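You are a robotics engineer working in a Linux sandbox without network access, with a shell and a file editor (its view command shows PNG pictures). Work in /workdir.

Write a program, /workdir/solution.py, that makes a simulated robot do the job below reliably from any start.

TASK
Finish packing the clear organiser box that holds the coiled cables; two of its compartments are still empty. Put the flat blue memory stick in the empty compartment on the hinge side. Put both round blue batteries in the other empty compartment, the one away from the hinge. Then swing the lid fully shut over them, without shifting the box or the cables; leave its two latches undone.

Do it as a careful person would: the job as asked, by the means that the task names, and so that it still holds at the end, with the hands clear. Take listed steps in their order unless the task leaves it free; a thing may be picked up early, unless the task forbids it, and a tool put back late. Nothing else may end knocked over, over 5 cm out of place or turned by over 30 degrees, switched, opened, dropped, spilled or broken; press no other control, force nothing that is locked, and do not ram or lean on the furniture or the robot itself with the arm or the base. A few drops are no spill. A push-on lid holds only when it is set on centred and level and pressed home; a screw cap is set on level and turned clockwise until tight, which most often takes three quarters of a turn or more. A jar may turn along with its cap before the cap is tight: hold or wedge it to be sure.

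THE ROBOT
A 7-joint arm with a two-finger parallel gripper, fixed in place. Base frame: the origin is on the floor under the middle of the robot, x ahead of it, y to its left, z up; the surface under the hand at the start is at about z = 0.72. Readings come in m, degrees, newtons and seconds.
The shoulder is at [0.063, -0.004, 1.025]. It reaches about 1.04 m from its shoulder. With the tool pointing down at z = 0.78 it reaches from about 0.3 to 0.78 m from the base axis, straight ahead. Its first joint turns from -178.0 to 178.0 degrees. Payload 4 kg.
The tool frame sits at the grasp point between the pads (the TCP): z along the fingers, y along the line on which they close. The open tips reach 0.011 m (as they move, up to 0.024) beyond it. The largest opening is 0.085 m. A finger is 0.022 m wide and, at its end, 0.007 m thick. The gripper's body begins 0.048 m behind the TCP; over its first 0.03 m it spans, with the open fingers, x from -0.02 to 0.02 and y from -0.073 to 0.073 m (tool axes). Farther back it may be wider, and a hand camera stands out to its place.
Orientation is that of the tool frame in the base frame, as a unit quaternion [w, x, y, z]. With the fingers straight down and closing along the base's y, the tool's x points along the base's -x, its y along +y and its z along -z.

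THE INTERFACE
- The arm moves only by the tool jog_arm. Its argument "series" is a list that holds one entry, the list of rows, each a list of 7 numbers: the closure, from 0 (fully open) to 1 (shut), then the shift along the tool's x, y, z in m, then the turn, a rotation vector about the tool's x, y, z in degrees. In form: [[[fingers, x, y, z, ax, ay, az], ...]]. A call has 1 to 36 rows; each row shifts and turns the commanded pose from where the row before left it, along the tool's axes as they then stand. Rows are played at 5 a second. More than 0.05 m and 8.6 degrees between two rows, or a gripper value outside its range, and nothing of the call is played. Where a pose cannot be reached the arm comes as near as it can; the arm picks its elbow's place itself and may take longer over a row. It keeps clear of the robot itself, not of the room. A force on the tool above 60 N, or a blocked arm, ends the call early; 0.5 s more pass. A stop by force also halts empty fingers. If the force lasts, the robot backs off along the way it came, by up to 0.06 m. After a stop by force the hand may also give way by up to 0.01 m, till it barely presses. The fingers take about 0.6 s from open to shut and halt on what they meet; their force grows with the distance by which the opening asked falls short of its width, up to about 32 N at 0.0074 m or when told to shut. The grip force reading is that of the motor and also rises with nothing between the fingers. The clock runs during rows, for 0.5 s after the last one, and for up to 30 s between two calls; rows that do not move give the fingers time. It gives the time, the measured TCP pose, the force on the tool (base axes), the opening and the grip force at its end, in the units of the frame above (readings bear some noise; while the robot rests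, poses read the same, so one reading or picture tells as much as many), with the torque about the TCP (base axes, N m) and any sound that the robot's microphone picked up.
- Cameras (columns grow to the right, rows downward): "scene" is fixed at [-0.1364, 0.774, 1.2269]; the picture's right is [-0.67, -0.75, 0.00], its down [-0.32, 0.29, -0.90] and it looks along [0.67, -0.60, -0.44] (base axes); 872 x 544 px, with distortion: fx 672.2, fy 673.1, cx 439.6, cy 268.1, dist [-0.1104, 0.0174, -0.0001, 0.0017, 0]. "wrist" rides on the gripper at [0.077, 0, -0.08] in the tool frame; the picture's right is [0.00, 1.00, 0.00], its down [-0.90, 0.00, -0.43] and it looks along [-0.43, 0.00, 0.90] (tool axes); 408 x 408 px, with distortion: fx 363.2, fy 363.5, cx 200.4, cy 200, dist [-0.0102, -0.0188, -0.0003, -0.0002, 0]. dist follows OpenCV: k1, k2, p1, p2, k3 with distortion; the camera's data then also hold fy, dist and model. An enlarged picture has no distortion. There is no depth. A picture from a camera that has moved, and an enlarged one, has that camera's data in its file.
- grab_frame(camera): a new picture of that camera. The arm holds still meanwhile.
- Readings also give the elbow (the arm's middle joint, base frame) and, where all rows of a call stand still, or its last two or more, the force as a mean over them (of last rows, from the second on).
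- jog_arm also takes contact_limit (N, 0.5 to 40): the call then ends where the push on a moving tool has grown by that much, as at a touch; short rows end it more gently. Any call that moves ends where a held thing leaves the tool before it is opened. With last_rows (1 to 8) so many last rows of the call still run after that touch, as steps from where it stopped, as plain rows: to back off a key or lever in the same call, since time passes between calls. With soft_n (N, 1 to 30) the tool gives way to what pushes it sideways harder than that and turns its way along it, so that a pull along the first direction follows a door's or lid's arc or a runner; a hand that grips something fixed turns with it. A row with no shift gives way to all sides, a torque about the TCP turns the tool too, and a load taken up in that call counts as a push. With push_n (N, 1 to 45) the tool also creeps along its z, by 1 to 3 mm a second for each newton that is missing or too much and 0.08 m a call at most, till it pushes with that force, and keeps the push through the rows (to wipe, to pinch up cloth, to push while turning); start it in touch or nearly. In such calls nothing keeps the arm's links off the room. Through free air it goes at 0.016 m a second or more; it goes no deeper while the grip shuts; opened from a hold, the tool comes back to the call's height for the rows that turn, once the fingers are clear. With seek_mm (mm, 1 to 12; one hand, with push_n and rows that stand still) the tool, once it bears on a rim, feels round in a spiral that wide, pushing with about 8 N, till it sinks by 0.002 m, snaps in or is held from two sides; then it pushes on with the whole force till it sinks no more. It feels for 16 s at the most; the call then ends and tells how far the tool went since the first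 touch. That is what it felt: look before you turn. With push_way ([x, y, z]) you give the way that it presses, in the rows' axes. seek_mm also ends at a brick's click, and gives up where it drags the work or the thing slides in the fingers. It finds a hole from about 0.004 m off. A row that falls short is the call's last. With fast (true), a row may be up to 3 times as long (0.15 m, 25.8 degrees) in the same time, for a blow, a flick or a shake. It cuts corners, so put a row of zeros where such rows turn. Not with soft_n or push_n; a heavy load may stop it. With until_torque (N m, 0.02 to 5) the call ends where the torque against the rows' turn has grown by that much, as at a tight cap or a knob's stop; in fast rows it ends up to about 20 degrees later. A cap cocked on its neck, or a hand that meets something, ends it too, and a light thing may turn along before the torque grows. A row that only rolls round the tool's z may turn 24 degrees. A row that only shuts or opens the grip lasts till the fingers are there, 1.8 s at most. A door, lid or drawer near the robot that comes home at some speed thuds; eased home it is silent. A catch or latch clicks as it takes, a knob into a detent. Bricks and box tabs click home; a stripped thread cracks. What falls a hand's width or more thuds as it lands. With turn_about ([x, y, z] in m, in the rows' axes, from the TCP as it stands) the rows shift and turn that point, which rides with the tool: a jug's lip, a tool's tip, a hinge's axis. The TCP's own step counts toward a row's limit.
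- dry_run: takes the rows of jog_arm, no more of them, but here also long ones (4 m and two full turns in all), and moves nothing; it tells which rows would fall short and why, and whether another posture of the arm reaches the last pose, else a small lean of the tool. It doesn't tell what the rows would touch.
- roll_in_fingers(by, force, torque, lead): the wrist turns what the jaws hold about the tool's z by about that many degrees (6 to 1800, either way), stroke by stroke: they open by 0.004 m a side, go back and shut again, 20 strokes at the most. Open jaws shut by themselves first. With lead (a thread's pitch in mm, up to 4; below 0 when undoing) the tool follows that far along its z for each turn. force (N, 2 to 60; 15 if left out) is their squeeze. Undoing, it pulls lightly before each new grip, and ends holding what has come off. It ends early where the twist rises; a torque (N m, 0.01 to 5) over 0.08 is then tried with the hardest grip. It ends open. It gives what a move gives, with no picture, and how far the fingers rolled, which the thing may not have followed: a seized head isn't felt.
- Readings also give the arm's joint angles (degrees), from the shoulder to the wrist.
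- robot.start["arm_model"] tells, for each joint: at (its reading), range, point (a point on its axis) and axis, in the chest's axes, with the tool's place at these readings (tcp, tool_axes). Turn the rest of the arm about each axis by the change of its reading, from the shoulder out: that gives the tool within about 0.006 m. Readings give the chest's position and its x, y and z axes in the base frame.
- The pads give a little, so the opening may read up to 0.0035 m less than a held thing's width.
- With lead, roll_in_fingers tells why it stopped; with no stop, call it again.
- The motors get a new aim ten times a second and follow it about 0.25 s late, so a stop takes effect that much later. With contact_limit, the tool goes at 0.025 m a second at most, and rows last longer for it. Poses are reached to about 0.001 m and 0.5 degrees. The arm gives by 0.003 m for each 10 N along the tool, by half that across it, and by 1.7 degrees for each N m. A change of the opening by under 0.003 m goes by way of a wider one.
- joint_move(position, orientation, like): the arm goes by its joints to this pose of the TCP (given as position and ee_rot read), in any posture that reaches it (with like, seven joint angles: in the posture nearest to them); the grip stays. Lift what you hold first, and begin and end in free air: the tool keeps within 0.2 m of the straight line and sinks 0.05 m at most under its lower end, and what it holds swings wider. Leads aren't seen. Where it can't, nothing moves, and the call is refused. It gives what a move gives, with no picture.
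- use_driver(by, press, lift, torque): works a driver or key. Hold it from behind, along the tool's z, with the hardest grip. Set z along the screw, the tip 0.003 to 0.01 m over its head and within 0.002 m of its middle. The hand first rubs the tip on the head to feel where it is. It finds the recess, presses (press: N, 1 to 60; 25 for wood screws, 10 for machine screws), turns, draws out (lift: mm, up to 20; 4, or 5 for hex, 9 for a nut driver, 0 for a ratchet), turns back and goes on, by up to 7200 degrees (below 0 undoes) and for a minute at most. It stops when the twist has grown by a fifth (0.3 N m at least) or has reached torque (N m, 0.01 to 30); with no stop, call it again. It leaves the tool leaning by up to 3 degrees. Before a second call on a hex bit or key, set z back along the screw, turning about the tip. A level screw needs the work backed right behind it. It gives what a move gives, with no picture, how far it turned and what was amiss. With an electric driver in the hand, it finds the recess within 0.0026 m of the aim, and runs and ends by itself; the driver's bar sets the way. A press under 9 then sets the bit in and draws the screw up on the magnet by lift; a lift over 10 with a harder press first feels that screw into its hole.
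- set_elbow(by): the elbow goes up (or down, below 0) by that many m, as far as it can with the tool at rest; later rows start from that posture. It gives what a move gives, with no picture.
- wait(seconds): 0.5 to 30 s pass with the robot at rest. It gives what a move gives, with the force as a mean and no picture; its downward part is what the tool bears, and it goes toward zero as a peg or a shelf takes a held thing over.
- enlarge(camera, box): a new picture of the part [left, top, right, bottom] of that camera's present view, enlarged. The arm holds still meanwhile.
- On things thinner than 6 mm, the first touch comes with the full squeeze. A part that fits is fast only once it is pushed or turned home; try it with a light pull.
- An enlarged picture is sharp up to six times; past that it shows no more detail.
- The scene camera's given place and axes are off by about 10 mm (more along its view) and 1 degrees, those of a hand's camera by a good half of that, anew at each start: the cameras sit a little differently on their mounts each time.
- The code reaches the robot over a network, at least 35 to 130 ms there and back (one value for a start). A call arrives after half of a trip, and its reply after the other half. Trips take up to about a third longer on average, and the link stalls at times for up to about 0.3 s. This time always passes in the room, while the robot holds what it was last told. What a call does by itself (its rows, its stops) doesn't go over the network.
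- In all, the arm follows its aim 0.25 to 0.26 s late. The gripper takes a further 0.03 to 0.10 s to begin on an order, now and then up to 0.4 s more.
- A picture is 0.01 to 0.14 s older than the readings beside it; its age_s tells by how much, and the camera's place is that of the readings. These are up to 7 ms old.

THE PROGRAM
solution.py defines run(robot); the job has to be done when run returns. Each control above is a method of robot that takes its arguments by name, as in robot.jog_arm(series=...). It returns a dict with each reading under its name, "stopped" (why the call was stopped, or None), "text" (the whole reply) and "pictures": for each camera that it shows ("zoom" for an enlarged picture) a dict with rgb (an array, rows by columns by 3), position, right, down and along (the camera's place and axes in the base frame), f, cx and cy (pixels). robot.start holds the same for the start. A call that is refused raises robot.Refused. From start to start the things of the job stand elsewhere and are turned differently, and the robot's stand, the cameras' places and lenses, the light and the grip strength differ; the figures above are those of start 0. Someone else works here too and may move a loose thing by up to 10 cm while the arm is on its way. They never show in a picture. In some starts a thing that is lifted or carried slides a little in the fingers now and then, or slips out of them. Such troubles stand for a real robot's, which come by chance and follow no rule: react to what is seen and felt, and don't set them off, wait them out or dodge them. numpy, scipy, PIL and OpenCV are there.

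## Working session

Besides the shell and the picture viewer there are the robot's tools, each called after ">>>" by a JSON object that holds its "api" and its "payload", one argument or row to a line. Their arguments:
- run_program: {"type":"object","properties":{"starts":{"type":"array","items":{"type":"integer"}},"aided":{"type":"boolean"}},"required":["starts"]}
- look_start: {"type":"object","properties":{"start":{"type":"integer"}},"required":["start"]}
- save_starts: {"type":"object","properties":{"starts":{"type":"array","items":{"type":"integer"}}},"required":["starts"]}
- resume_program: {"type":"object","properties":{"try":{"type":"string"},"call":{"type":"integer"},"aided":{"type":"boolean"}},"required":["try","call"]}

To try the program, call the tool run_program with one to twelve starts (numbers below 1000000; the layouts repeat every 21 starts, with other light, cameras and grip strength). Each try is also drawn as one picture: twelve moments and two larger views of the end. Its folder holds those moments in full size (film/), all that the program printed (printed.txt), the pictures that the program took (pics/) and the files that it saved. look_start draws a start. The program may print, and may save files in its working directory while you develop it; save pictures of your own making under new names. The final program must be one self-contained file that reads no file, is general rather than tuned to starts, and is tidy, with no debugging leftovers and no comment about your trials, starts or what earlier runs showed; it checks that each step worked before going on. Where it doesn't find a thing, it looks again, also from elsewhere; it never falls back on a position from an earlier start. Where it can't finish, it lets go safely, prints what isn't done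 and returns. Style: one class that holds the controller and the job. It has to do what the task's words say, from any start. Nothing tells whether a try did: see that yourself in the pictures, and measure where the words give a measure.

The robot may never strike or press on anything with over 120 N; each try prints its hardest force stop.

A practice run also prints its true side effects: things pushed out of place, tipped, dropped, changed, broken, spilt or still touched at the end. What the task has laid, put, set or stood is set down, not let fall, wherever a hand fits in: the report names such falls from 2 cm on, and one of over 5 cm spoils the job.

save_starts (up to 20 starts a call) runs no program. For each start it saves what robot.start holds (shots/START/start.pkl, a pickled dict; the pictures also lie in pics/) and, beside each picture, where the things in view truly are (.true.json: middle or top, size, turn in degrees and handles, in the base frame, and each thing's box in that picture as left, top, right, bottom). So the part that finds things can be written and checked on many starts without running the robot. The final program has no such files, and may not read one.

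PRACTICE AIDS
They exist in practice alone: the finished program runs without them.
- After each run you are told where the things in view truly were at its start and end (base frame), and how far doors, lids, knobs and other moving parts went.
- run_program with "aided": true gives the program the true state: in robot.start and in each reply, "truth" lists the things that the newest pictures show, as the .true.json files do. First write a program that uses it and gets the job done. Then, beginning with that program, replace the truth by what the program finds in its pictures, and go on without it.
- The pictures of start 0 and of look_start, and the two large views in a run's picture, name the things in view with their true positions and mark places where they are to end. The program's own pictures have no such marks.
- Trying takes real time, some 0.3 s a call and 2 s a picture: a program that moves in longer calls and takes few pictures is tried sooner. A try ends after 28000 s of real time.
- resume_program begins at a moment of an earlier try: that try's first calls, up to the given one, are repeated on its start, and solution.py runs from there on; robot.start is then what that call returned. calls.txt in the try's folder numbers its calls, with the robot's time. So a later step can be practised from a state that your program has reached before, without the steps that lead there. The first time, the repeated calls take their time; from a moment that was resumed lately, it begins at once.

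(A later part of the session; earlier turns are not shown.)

```bash
cd /workdir; ls; ls dev; wc -l dev/main.py; cat dev/mk.sh; cat dev/wrap.py
```

```text
__pycache__
dev
pics
runs
shots
solution.py
start0
v
G.pkl
base.py
brief.sh
data.py
e1.py
e2.py
e3.py
e4.py
e5.py
e6.py
ed.py
hand.py
lay.py
lg.py
main.py
main_v1.py
main_v2.py
main_v3.py
main_v4.py
mk.sh
odd.py
ov.py
pre.py
res.sh
slides.py
t1.py
t2.py
t3.py
t4.py
t_half.py
t_stock.py
tr.py
vis.py
vis2.py
wrap.py
x_body.py
x_drop.py
x_find.py
x_lid.py
1228 dev/main.py
#!/bin/bash
cd /workdir; cat dev/main.py dev/wrap.py "$@" > solution.py; python3 -m py_compile solution.py


# ---------------- debug wrapper
import pickle, time, traceback
class Spy:
    def __init__(s, robot, log):
        s.now = []; s.r = robot; s.log = log; s.Refused = robot.Refused; s.start = robot.start; s.n = 0; s.truth = {}
    def __getattr__(s, name):
        f = getattr(s.r, name)
        def g(**k):
            o = f(**k); s.n += 1
            if 'truth' in o: s.now = o['truth']
            s.log.append((s.n, name, {a: b for a, b in k.items()}, o))
            for t in o.get('truth', []):
                if t['name'] in ('clear organiser box', 'marker pen'):
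                    v = (t['centre'], t['yaw']); w = s.truth.get(t['name'], v); s.truth[t['name']] = v
                    if v != w: s.say('MOVED', t['name'], w, v)
            extra = [l for l in o['text'].split('\n') if 'sound' in l.lower() or 'heard' in l.lower() or 'thud' in l or 'click' in l]
            if extra: s.say('SOUND', extra)
            if name == 'dry_run' and 'fall short' in o['text']: s.say('dry', o['text'][:160])
            if name == 'joint_move': s.say('JOINT_MOVE')
            if o.get('stopped') and 'as much as was asked' not in o['stopped']: s.say('STOP', o['stopped'][:150])
            return o
        return g
    def say(s, *a): s.lines.append(f'[{s.n}] ' + ' '.join(str(x) for x in a))
def mm(v): return np.round(np.asarray(v) * 1e3, 1).tolist()
def ang(f): return [round(float(a), 1) for a in Rotation.from_matrix(f[:3, :3]).as_euler('ZYX', degrees=True)]
class Debug(Packer):
    def say(s, *a): s.robot.say(*a)
    def inbox(s, f): g = np.linalg.inv(s.box) @ f; return mm(g[:3, 3]), ang(g)
    def snap(s, tag): s.robot.log.append((s.robot.n, 'state', tag, {k: v for k, v in s.__dict__.items() if k not in ('robot', 'place', 'find_box', 'paths')} | {'packed': {k: [(tuple(t.shape), t.pose) for t in v] for k, v in s.packed.items()}, 'held': s.held and (tuple(s.held.shape), s.held.pose)}))
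    def measure_box(s, *a):
        r = super().measure_box(*a); s.say('measure_box', r, r and (mm(s.box[:3, 3]), ang(s.box), s.lid, s.column, mm(s.mount))); s.snap('box'); return r
    def find_lid(s, *a):
        r = super().find_lid(*a); s.say('lid', np.round(r, 2)); return r
    def picture(s, *a):
        p = super().picture(*a); s.robot.log[-1][3]['pictures'] = {'p': p}; return p
    def fit_box(s, pics, guesses, cal):
        b, l = super().fit_box(pics, guesses, cal); d = np.linalg.inv(guesses[0]) @ b
        s.say('  fit_box', len(pics), mm(d[:3, 3]), ang(d)[0], [int((l[:, 3] == a).sum()) for a in (0, 1)], mm(s.mount) if cal else ''); return b, l
    def fit_thing(s, views, start, spread, ends=None):
        t, m = super().fit_thing(views, start, spread, ends); d = np.linalg.inv(start.pose) @ t.pose
        if len(views) == 1 or m < 0.0012: s.say('  fit', len(views), start.shape.kind, mm(d[:3, 3]), ang(d), 'misfit', mm(m), 'SLID' * (ends is not None))
        if len(views) == 2: s.fits = getattr(s, 'fits', []) + [mm(m)]
        return t, m
    def identify(s, *a):
        s.fits = []; t = super().identify(*a)
        if t is None or len(s.fits) > 3: s.say('ODD identify', s.fits, t and (t.shape[:3], mm(t.pose[:3, 3]), ang(t.pose)))
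        return t
    def right_way_round(s, thing, pics):
        t = super().right_way_round(thing, pics); o = Thing(t.shape, t.pose @ pose((-t.shape.metal, 0, 0), 180))
        T = [x for x in s.robot.now if x['name'] in ('usb stick', 'aa battery')]
        e = min(((x['centre'] - t.pose[:3, 3]) @ t.pose[:3, :3] for x in T), key=np.linalg.norm, default=np.zeros(3))
        v = [round(float(sum(s.metal_shows(p, k) for p in pics)), 2) for k in (t, o)]
        s.say('WRONG' if np.abs(e).max() > 0.003 else 'WEAK' if v[0] - v[1] < 0.1 else '  metal', t.shape.kind, v, mm(e)); return t
    def outline_near(s, pic, thing, scale):
        o = super().outline_near(pic, thing, scale)
        if s.held: s.say('  ends', o is not None and mm(s.outline_errors(pic, o, thing, np.array([[0, 0], [1, -1]]))), s.truly())
        return o
    def still_there(s, t):
        r = super().still_there(t)
        if not r: s.say('NOT THERE')
        return r
    def box_in_place(s, *a):
        r = super().box_in_place(*a)
        if not r: s.say('BOX NOT IN PLACE')
        return r
    def survey(s, *a):
        s.say('survey', a); return super().survey(*a)
    def drag(s, a, b):
        s.snap('drag'); s.say('DRAG', s.inbox(a), mm((np.linalg.inv(s.box) @ (b - a))[:2, 3])); super().drag(a, b); s.say('DRAGGED', s.reading['wrist_force'], s.inbox(s.tool)[0])
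    def put_back(s):
        s.say('PUT BACK'); super().put_back()
    def inspect(s, spot):
        r = super().inspect(spot); s.say('inspect', mm(spot[:2]), r[0] and (r[0].shape.kind, s.inbox(r[0].pose))); return r
    def take_stock(s):
        super().take_stock(); s.say('STOCK', {k: [s.inbox(t.pose) for t in v] for k, v in s.packed.items()}); s.snap('stock')
    def plan_grasps(s, thing, wide):
        s.quiet = True; t = time.time(); r = super().plan_grasps(thing, wide); s.quiet = False
        if r: g = np.linalg.inv(thing.pose) @ r[0][0]; s.say('grasp', mm(g[:3, 3]), ang(g), mm(r[0][1]), 'n', len(r), 't', round(time.time() - t, 1))
        return r
    def truly(s):
        if not s.held: return ''
        kind = s.held.shape.kind
        T = [t for t in getattr(s.robot, 'now', []) if t['name'] == {'stick': 'usb stick', 'battery': 'aa battery'}[kind]]
        if not T or not s.held: return ''
        t = min(T, key=lambda t: np.linalg.norm(t['centre'] - s.tool[:3, 3])); f = s.tool @ s.held.pose
        return f"true-est {mm((t['centre'] - f[:3, 3]) @ f[:3, :3])} tilt {t.get('tilt')} est {np.degrees(np.arcsin(f[2, 0])):.0f}"
    def plan_release(s, held, *a):
        c, tool = super().plan_release(held, *a)
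        if not getattr(s, 'quiet', 0) and np.linalg.norm((tool - s.tool)[:2, 3]) < 0.04:
            w, _, l = s.gaps(apply(tool, s.hand(held.shape.width + 0.004))); b = s.gaps(apply(tool, s.body(held)))[0]
            s.say('release', round(c, 1), s.inbox(tool @ held.pose), 'gaps', mm([w.min(), l.min(), b.min()]))
        return c, tool
    def release(s, touched):
        s.say('let go', touched, s.inbox(s.tool @ s.held.pose)[0], s.truly()); super().release(touched)
    def pick(s, *a):
        s.snap('pick'); r = super().pick(*a); s.say('PICK', r, s.reading['grip_width'], s.reading['joint angles'], 't', s.reading['clock']); s.snap('picked'); return r
    def place(s):
        super().place(); s.snap('placed')
    def lower(s, goal, *a):
        r = super().lower(goal, *a); s.say('  lower', r, mm((s.tool - goal)[:3, 3]), s.reading['grip_width']); return r
    def press_lid(s):
        r = super().press_lid(); s.say('PRESS', r); return r
    def lid_path(s, *a):
        p = super().lid_path(*a); s.paths = getattr(s, 'paths', []) + [(a, p[-1])]; return p
    def swing_lid(s):
        s.snap('swing'); super().swing_lid(); s.say('SWUNG', min(s.paths, key=lambda o: angle_between(o[1], s.tool))[0], s.reading['joint angles']); s.paths = []
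def run(robot):
    log = []; spy = Spy(robot, log); spy.lines = []
    try:
        job = Debug(spy); globals().get('custom', Debug.run)(job)
    except Exception:
        spy.say(traceback.format_exc()); print('CRASH')
    finally:
        open('dbg.txt', 'w').write('\n'.join(spy.lines) + '\n'); pickle.dump(log, open('log.pkl', 'wb'))
```

```bash
cd /workdir; sed -n 1,420p dev/main.py
```

```text
"""Pack a memory stick and two batteries into the clear organiser box, then ease its lid shut.

Poses are 4 x 4 matrices; lengths are in metres and angles in degrees.
Box frame: origin on the table under the middle of the box, x along the hinge, y towards the hinge.
Thing frame: origin in the middle of the thing, x towards its metal end, z up.
"""
import functools
import itertools
from collections import namedtuple

import cv2
import numpy as np
from scipy.ndimage import gaussian_filter1d, map_coordinates
from scipy.optimize import least_squares
from scipy.spatial.transform import Rotation

ATTEMPTS = 20
TABLE_Z = 0.72
CRUISE = 0.215                                     # height of the TCP over the table that clears the open lid
CLIMB = 0.12                                       # and that at which all but the fingers clear it
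CAMERA = np.array([0.077, 0, -0.08])               # the hand camera's place and direction in the tool's frame
GAZE = np.array([-0.431, 0, 0.902])

RIM_X, RIM_Y, RIM_Z = 0.1006, 0.0631, 0.027        # middle lines of the box's rim
WEB_X, WEB_Z = 0.0338, 0.026                       # top of its dividers
FOOT_X, FOOT_Y, FOOT_Z = 0.0884, 0.0509, 0.001     # the thin ridge in its floor
FLOOR_Z = 0.002
COLUMNS = (-0.0668, 0.0, 0.0668)                   # middles of the compartments
ROWS = {"stick": 0.0314, "battery": -0.0314}
WANTED = {"stick": 1, "battery": 2}
CELL_X, CELL_Y = 0.0315, 0.030                     # half of a compartment's free width
HINGE_Y, LID_LENGTH, LID_THICKNESS, LATCH_LENGTH = 0.0657, 0.130, 0.007, 0.017

Shape = namedtuple("Shape", "kind length width height bevel metal")
SHAPES = (Shape("stick", 0.058, 0.018, 0.009, 0.003, 0.0135),
          Shape("stick", 0.058, 0.009, 0.018, 0.003, 0.0135),          # standing on its narrow edge
          Shape("battery", 0.050, 0.0143, 0.0143, 0.00715, 0.0115))
Thing = namedtuple("Thing", "shape pose")
Patch = namedtuple("Patch", "outline place")
Gaps = namedtuple("Gaps", "walls cables lid")
DIRECTIONS = np.stack([np.cos(np.arange(36) * np.pi / 18), np.sin(np.arange(36) * np.pi / 18)])


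class Trouble(Exception):
    """The job cannot go on."""


def pose(at=(0, 0, 0), yaw=0, pitch=0, roll=0):
    """A pose, or a stack of them, from a place and turns about z, then y, then x."""
    angles = np.stack(np.broadcast_arrays(yaw, pitch, roll), -1)
    spin = Rotation.from_euler("ZYX", angles, degrees=True).as_matrix()
    result = np.zeros(np.broadcast_shapes(spin.shape[:-2], np.shape(at)[:-1]) + (4, 4))
    result[..., :3, :3], result[..., :3, 3], result[..., 3, 3] = spin, at, 1
    return result


def hand_pose(at=(0, 0, 0), yaw=0, lean=0):
    """The tool pointing down with its camera side towards yaw, the fingertips leaning that way by lean."""
    return pose(at, yaw, -lean, 180)


def apply(frame, points):
    return points @ np.swapaxes(frame[..., :3, :3], -1, -2) + (frame[:3, 3] if frame.ndim == 2 else frame[:, None, :3, 3])


def shifted(frame, by):
    return pose(by) @ frame


def raised(frame, height):
    return shifted(frame, (0, 0, height))


def angle_between(first, second):
    return np.degrees(Rotation.from_matrix(first[:3, :3].T @ second[:3, :3]).magnitude())


def bearing(vector):
    return np.degrees(np.arctan2(vector[..., 1], vector[..., 0]))


def softened(errors):
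    """Errors rescaled so that, when squared, large ones count only in proportion."""
    return np.sign(errors) * np.sqrt(2 * np.hypot(1, errors) - 2)


def shortfall(gaps, wanted, unit):
    """A cost that grows with the square of the worst lack of clearance along the last axis."""
    return ((np.maximum(wanted - gaps, 0) / unit) ** 8).sum(-1) ** 0.25


class Packer:
    def __init__(self, robot):
        self.robot = robot
        self.take(robot.start)
        self.closure = 0.0
        self.mount = np.zeros(6)      # error of the hand camera's stated place and turn
        self.table = TABLE_Z
        self.box = None
        self.lid = 90.0
        self.column = None
        self.spots = []               # places where something blue was seen
        self.packed = {"stick": [], "battery": []}
        self.failed_grasps = []
        self.held = None              # the thing in the fingers, in the tool's frame
        self.source = None            # the tool's pose when it last took a thing from the table
        model = robot.start["arm_model"]
        joints = np.array(model["point"])
        self.shoulder = np.array(robot.start["chest position"]) + [*joints[0, :2], joints[1, 2]]
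        self.links = np.linalg.norm(np.diff([joints[1], joints[3], joints[5], model["tcp"]], axis=0), axis=1)

    # ------------------------------------------------------------------ moving the arm

    def take(self, reply):
        self.reading = reply
        self.tool = pose(reply["position"])
        self.tool[:3, :3] = Rotation.from_quat(np.roll(reply["ee_rot"], -1)).as_matrix()
        return reply

    def rows(self, poses, step, turn):
        rows, here = [], self.tool
        for goal in poses:
            move = np.linalg.inv(here) @ goal
            spin = Rotation.from_matrix(move[:3, :3]).as_rotvec(degrees=True)
            count = int(np.ceil(max(np.linalg.norm(move[:3, 3]) / step, np.linalg.norm(spin) / turn, 1)))
            for index in range(count):
                shift = Rotation.from_rotvec(-spin * index / count, degrees=True).apply(move[:3, 3] / count)
                rows.append([self.closure, *map(float, shift), *map(float, spin / count)])
            here = goal
        return rows

    def follow(self, poses, step=0.04, turn=8.0, rest=0, **options):
        """Moves through the poses; tells whether it got to the end without a stop."""
        rows = self.rows(poses, step, turn) + [[self.closure] + [0.0] * 6] * rest
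        for first in range(0, len(rows), 36):
            if self.take(self.robot.jog_arm(series=[rows[first:first + 36]], **options))["stopped"]:
                return False
        return True

    def settle(self, goal):
        for _ in range(3):
            if np.linalg.norm(goal[:3, 3] - self.tool[:3, 3]) < 0.0007:
                break
            self.follow([goal], 0.005, rest=1)

    def lower(self, goal, step=0.002, limit=3.0):
        """Goes to the goal in short stages, each from the measured pose; tells whether it touched something."""
        start = self.tool[:3, 3] - goal[:3, 3]
        stages = int(np.ceil(max(abs(start[2]) / (5 * step), 1)))
        return not all(self.follow([raised(goal, start[2] * (1 - stage / stages))], step, contact_limit=limit)
                       for stage in range(1, stages + 1))

    def grip(self, width):
        self.closure = float(np.clip(1 - width / 0.0852, 0, 1))
        self.follow([], rest=1)

    def wrist(self, poses):
        """Reach from shoulder to wrist, and the angles of the last two joints, with the elbow up."""
        upper, fore, hand = self.links
        side, along = poses[..., :3, 0], poses[..., :3, 2]
        arm = poses[..., :3, 3] - hand * along - self.shoulder
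        reach = np.linalg.norm(arm, axis=-1)
        heading = np.arctan2(arm[..., 1], arm[..., 0])
        slope = np.arcsin(arm[..., 2] / reach) - np.arccos(np.clip((fore ** 2 + reach ** 2 - upper ** 2) / (2 * fore * reach), -1, 1))
        forearm = np.stack([np.cos(slope) * np.cos(heading), np.cos(slope) * np.sin(heading), np.sin(slope)], -1)
        axis = np.cross(forearm, along)
        sign = np.where(axis[..., 1] * np.cos(heading) >= axis[..., 0] * np.sin(heading), 1, -1)
        bend = sign * np.arctan2(np.linalg.norm(axis, axis=-1), (forearm * along).sum(-1))
        axis = axis * sign[..., None]
        roll = np.arctan2((side * axis).sum(-1), (side * np.cross(along, axis)).sum(-1))
        return reach, np.degrees(bend), np.degrees(roll)

    def strain(self, poses):
        """A cost for poses near the ends of the arm's reach and joints, or with the wrist nearly straight."""
        reach, bend, roll = self.wrist(poses)
        full = self.links[0] + self.links[1]
        excess = ((reach - full + 0.03) / 0.012, (0.29 - reach) / 0.02, (np.abs(roll) - 150) / 12,
                  (bend - 100) / 8, np.minimum((25 - bend) / 15, 2.5))
        return sum(np.maximum(part, 0) ** 2 for part in excess)

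    def attitude(self, frame, joint):
        """Heading from the shoulder, lean and roll of a pose; the roll is on the same turn as the last joint."""
        heading = bearing(frame[:3, 3] - self.shoulder)
        spin = (pose(yaw=-heading) @ frame)[:3, :3]
        axis = np.cross([0, 0, -1], spin[:, 2])
        lean = axis / max(np.linalg.norm(axis), 1e-9) * np.arccos(np.clip(-spin[2, 2], -1, 1))
        roll = bearing(Rotation.from_rotvec(-lean).apply(spin[:, 0]))
        return np.r_[lean, roll + 360 * np.round((joint - roll) / 360)]

    def sweep(self, start, goal, step=0.035, turn=7.0):
        """Poses on the straight line between two poses, rolling the way round that the last joint allows."""
        joint = self.reading["joint angles"][6] if start is self.tool else self.wrist(start)[2]
        first, last = self.attitude(start, joint), self.attitude(goal, self.wrist(goal)[2])
        travel = goal[:3, 3] - start[:3, 3]
        swing = max(abs(last[3] - first[3]), angle_between(start, goal))
        share = np.linspace(0, 1, int(max(np.linalg.norm(travel) / step, swing / turn)) + 2)[1:, None]
        places, mix = start[:3, 3] + share * travel, first + share * (last - first)
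        lean = pose(np.zeros_like(places))
        lean[:, :3, :3] = Rotation.from_rotvec(mix[:, :3]).as_matrix()
        heading = bearing(places - self.shoulder)
        return pose(places, heading) @ lean @ hand_pose(yaw=mix[:, 3])

    def reachable(self, poses):
        chosen = [poses[index] for index in np.unique(np.linspace(0, len(poses) - 1, 36).round().astype(int))]
        try:
            return "fall short" not in self.robot.dry_run(series=[self.rows(chosen, 4.0, 360.0)])["text"]
        except self.robot.Refused:
            return False

    def cruising(self, frame, height=CRUISE, slack=0.02):
        """The pose lifted to a height, and drawn in as far as the arm needs to keep some slack in its reach."""
        frame = raised(frame, max(self.table + height - frame[2, 3], 0))
        arm = frame[:3, 3] - self.links[2] * frame[:3, 2] - self.shoulder
        spare = np.sqrt(max((self.links[0] + self.links[1] - slack) ** 2 - arm[2] ** 2, 0)) / np.hypot(*arm[:2])
        return shifted(frame, [*(arm[:2] * min(spare - 1, 0)), 0])

    def ascent(self, frame):
        """The poses that lead from this one up to cruising height, at first as straight as the arm allows."""
        stages = [(CLIMB, 0.008), (CRUISE, 0.02)]
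        return [self.cruising(frame, height, slack) for height, slack in stages if frame[2, 3] < self.table + height - 0.003]

    def flight(self, goal):
        """The way of the empty hand to the goal: up, across over the lid, and down."""
        up, down = [self.tool, *self.ascent(self.tool)], [goal, *self.ascent(goal)]
        return [*up[1:], *self.sweep(up[-1], down[-1]), *down[-2::-1]]

    def fly(self, goal, again=True):
        """Takes the empty hand to the goal; tells whether it arrived."""
        if not self.follow(self.flight(goal), 0.049, 8.5, rest=2):
            raise Trouble("the arm was stopped on its way: " + self.reading["stopped"])
        arrived = np.linalg.norm(goal[:3, 3] - self.tool[:3, 3]) < 0.015 and angle_between(goal, self.tool) < 4
        return arrived or (again and self.untwist() and self.fly(goal, False))

    def visit(self, goals):
        """Flies to the first of the poses that the arm can reach; tells whether it got to one."""
        angles = self.reading["joint angles"]
        if abs(angles[0] - bearing(self.tool[:3, 3] - self.shoulder)) > 65 or abs(angles[4]) > 120:
            self.untwist()
        return any(self.reachable(self.flight(goal)) and self.fly(goal) for goal in goals)

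    def untwist(self):
        """Brings the arm by its joints into its plain posture, with the elbow up; tells whether it could."""
        self.follow([*self.ascent(self.tool), self.cruising(self.tool, CRUISE + 0.06)])
        heading = float(np.clip(bearing(self.tool[:3, 3] - self.shoulder), -80, 80))
        home = pose([*self.shoulder[:2], self.table], heading) @ hand_pose((0.42, 0, 0.33))
        turn = np.roll(Rotation.from_matrix(home[:3, :3]).as_quat(), 1)
        try:
            self.take(self.robot.joint_move(position=home[:3, 3].tolist(), orientation=turn.tolist(),
                                            like=[heading, 18, 0, 87, 0, 75, 0]))
        except self.robot.Refused:
            return False
        return True

    # ------------------------------------------------------------------ cameras

    def picture(self, part=None):
        """A picture of the hand camera, or of a part of its view, placed by the tool's own reading."""
        if part is None:
            pic = self.robot.grab_frame(camera="wrist")["pictures"]["wrist"]
        else:
            pic = self.robot.enlarge(camera="wrist", box=[int(edge) for edge in part])["pictures"]["zoom"]
        return dict(pic, position=apply(self.tool, CAMERA))

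    def close_up(self, wide, points):
        """An enlarged picture of the part of the present view that holds the points."""
        pixels = self.project(wide, points)
        size = wide["rgb"].shape[0]
        half = np.clip(np.ptp(pixels, axis=0).max() / 2, size / 12, size / 2 - 4)
        middle = np.clip((pixels.max(0) + pixels.min(0)) / 2, half, size - half)
        return self.picture([*(middle - half), *(middle + half)])

    def camera(self, pic):
        axes = np.column_stack([pic["right"], pic["down"], pic["along"]])
        if pic.get("fixed"):
            return pic["position"], axes
        return pic["position"] + axes @ self.mount[:3], axes @ Rotation.from_rotvec(self.mount[3:]).as_matrix()

    def project(self, pic, points):
        origin, axes = self.camera(pic)
        local = (points - origin) @ axes
        x, y = np.moveaxis(local[..., :2] / np.maximum(local[..., 2:], 1e-3), -1, 0)
        if "dist" in pic:
            k1, k2, p1, p2, _ = pic["dist"]
            r = np.minimum(x * x + y * y, 1.0)
            k = 1 + k1 * r + k2 * r * r
            x, y = x * k + 2 * p1 * x * y + p2 * (r + 2 * x * x), y * k + p1 * (r + 2 * y * y) + 2 * p2 * x * y
        return np.stack([pic["f"] * x + pic["cx"], pic.get("fy", pic["f"]) * y + pic["cy"]], -1)

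    def on_plane(self, pic, pixels, height):
        origin, axes = self.camera(pic)
        flat = (np.reshape(pixels, (-1, 2)) - [pic["cx"], pic["cy"]]) / [pic["f"], pic.get("fy", pic["f"])]
        if "dist" in pic and len(flat):
            flat = cv2.undistortPoints(flat[:, None], np.eye(3), np.array(pic["dist"], float))[:, 0]
        rays = np.column_stack([flat, np.ones(len(flat))]) @ axes.T
        return origin + rays * ((height - origin[2]) / np.minimum(rays[:, 2], -1e-3))[:, None]

    def sample(self, pic, image, points):
        """The image's values where the points show, and whether they are in view."""
        pixels = self.project(pic, points).astype(np.float32)
        grid = pixels.reshape(-1, pixels.shape[-2], 2)
        values = cv2.remap(image, grid[..., 0], grid[..., 1], cv2.INTER_LINEAR, borderMode=cv2.BORDER_REPLICATE)
        return values.reshape(pixels.shape[:-1]), np.all((pixels > 1) & (pixels < np.array(image.shape[::-1]) - 2), -1)

    def region(self, pic, points):
        mask = np.zeros(pic["rgb"].shape[:2], np.uint8)
        cv2.fillConvexPoly(mask, cv2.convexHull(self.project(pic, points).clip(-5000, 5000).round().astype(np.int32)), 1)
        return mask > 0

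    @staticmethod
    def shade(pic):
        return np.log(pic["rgb"].astype(np.float32).mean(2) + 12)

    @staticmethod
    def corners(low, high):
        return np.array(list(itertools.product(*zip(low, high))))

    @staticmethod
    def grid(reach, cell):
        ticks = np.arange(-reach, reach, cell)
        return np.stack([*np.meshgrid(ticks, ticks), np.zeros((len(ticks), len(ticks)))], -1)

    def viewpoint(self, target, distance, roll, lean):
        """The tool's pose from which the hand camera has the target in the middle of its picture."""
        frame = hand_pose(target, bearing(target - self.shoulder) + roll, lean)
        return frame @ pose(-CAMERA - distance * GAZE)

    def look_down(self, target, height=0.325):
        """Puts the hand camera straight over the target; tells whether it could."""
        heading = bearing(target - self.shoulder)
        rolls, leans = np.array(list(itertools.product(range(-135, 136, 45), (25.5, 14.0)))).T
        options = hand_pose([*target[:2], self.table + height], heading + rolls, leans) @ pose(-CAMERA)
        cost = self.strain(options) + np.abs(rolls - self.reading["joint angles"][6]) / 400 + (leans < 20) * 0.3
        cost += shortfall(self.gaps(apply(options, self.hand(0.085))).lid, 0.03, 0.01)
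        return self.visit(options[index] for index in np.argsort(cost) if cost[index] < 8)

    # ------------------------------------------------------------------ finding the box

    def match_box(self, pic, centre, reach, yaws, heights, cell):
        """Searches the picture for the grid of the box's rim and dividers; gives a score up to 1 and a pose."""
        shade, plane, gap = self.shade(pic), self.grid(reach, cell), max(2, round(0.003 / cell))
        best = (0.0, None)
        for height, yaw in itertools.product(heights, yaws):
            points = apply(pose([*centre[:2], self.table + RIM_Z + height], yaw), plane)
            top, seen = self.sample(pic, shade, points)
            score = 0
            for axis, half, places in ((0, RIM_X, (-RIM_Y, 0, RIM_Y)), (1, RIM_Y, (-RIM_X, -WEB_X, WEB_X, RIM_X))):
                smooth = gaussian_filter1d(top, 0.004 / cell, 1 - axis)
                ridge = np.tanh((smooth - (np.roll(smooth, gap, axis) + np.roll(smooth, -gap, axis)) / 2) / 0.08) * seen
                size = 2 * round(0.92 * half / cell) + 1
                line = cv2.blur(ridge, (1, size) if axis else (size, 1), borderType=cv2.BORDER_CONSTANT)
                line = np.sqrt(np.maximum(line, 0) + 0.01)
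                line = (line + cv2.dilate(line, np.ones((1, 3) if axis else (3, 1)))) / 2
                score = score + sum(np.roll(line, -round(place / cell), axis) for place in places) / 7
            at = np.unravel_index(np.argmax(score), score.shape)
            if score[at] > best[0]:
                best = (float(score[at]), pose(points[at] - [0, 0, RIM_Z], yaw))
        return best

    def find_lines(self, pic, box, window):
        """Points on the box's thin bright lines: their pixels, and rows of x, y, z, crossing axis and width."""
        lines = []
        for y, z, half, width in ((RIM_Y, RIM_Z, RIM_X, 0.0022), (0, WEB_Z, RIM_X, 0.0017), (FOOT_Y, FOOT_Z, FOOT_X, 0.0014)):
            lines += [(x, side, z, 1, width) for side in {-y, y} for x in np.linspace(0.012 - half, half - 0.012, 24)]
        for x, z, half, width in ((RIM_X, RIM_Z, RIM_Y, 0.0022), (WEB_X, WEB_Z, RIM_Y, 0.0017), (FOOT_X, FOOT_Z, FOOT_Y, 0.0014)):
            lines += [(side, y, z, 0, width) for side in (-x, x) for y in np.linspace(0.012 - half, half - 0.012, 16)]
        lines, step = np.array(lines), 0.0002
        across, along = np.eye(3)[lines[:, 3].astype(int)], np.eye(3)[1 - lines[:, 3].astype(int)]
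        offsets = np.arange(-40, 41) * step
        local = (lines[:, None, None, :3] + across[:, None, None] * offsets[:, None, None]
                 + along[:, None, None] * np.linspace(-0.0035, 0.0035, 9)[:, None])
        values, seen = self.sample(pic, self.shade(pic), apply(box, local))
        profile = gaussian_filter1d(values.mean(2), 1.5, 1)
        index, gap = np.arange(len(offsets)), np.round(lines[:, 4:] / step).astype(int)
        ridge = np.minimum(*(profile - np.take_along_axis(profile, np.clip(index + side * gap, 0, index[-1]), 1) for side in (-1, 1)))
        ridge = np.where(np.abs(offsets) <= window, ridge, -1)
        found = offsets[np.argmax(ridge, 1)]
        good = (ridge.max(1) > 0.035) & seen.all((1, 2)) & (np.abs(found) < window - step)
        return self.project(pic, apply(box, lines[:, :3] + across * found[:, None]))[good], lines[good]

    def line_errors(self, pic, pixels, lines, box):
        local = apply(np.linalg.inv(box), self.on_plane(pic, pixels, box[2, 3] + lines[:, 2]))
        return (local - lines[:, :3])[np.arange(len(lines)), lines[:, 3].astype(int)]

    def fit_box(self, pics, guesses, calibrate):
        """Fits the box's pose, and with calibrate the camera's mount too; gives it and the marks that agree."""
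        start = shifted(guesses[0], (0, 0, self.table - guesses[0][2, 3]))
        spread = np.array([0.02, 0.02, 0.002, 5] + [0.006, 0.006, 0.008, 0.012, 0.012, 0.012] * calibrate)
        state = np.r_[np.zeros(4), self.mount][:len(spread)] / spread

        def unpack(state):
            values = state * spread
            if calibrate:
                self.mount = values[4:]
            return start @ pose(values[:3], values[3])

        def misfit(state):
            box = unpack(state)
            return np.concatenate([self.line_errors(pic, *mark, box) for pic, mark in zip(pics, marks)])

        for window in (0.003, 0.002, 0.0014):
            marks = [self.find_lines(pic, guess, window) for pic, guess in zip(pics, guesses)]
            state = least_squares(lambda state: np.r_[softened(misfit(state) / 0.0004) / 4, state], state).x
            guesses = [unpack(state)] * len(pics)
        return guesses[0], np.concatenate([lines for _, lines in marks])[np.abs(misfit(state)) < 0.0005]

    def refresh_box(self, pic):
        """Corrects the box's pose from one picture; tells whether the box is still about where it was."""
        box, lines = self.fit_box([pic], [self.box], False)
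        if min((lines[:, 3] == axis).sum() for axis in (0, 1)) < 14:
            return False
        self.box = box
        return True

    def box_in_place(self, pic):
        """Tells whether a picture from any angle shows the box about where it was."""
        return len(self.fit_box([pic], [self.box], False)[1]) >= 18

    def lid_frame(self, box, angle):
        """Origin in the middle of the hinge, y from the lid's free edge to the hinge, z out of its top."""
        return box @ pose((0, HINGE_Y, RIM_Z), roll=-angle)
```

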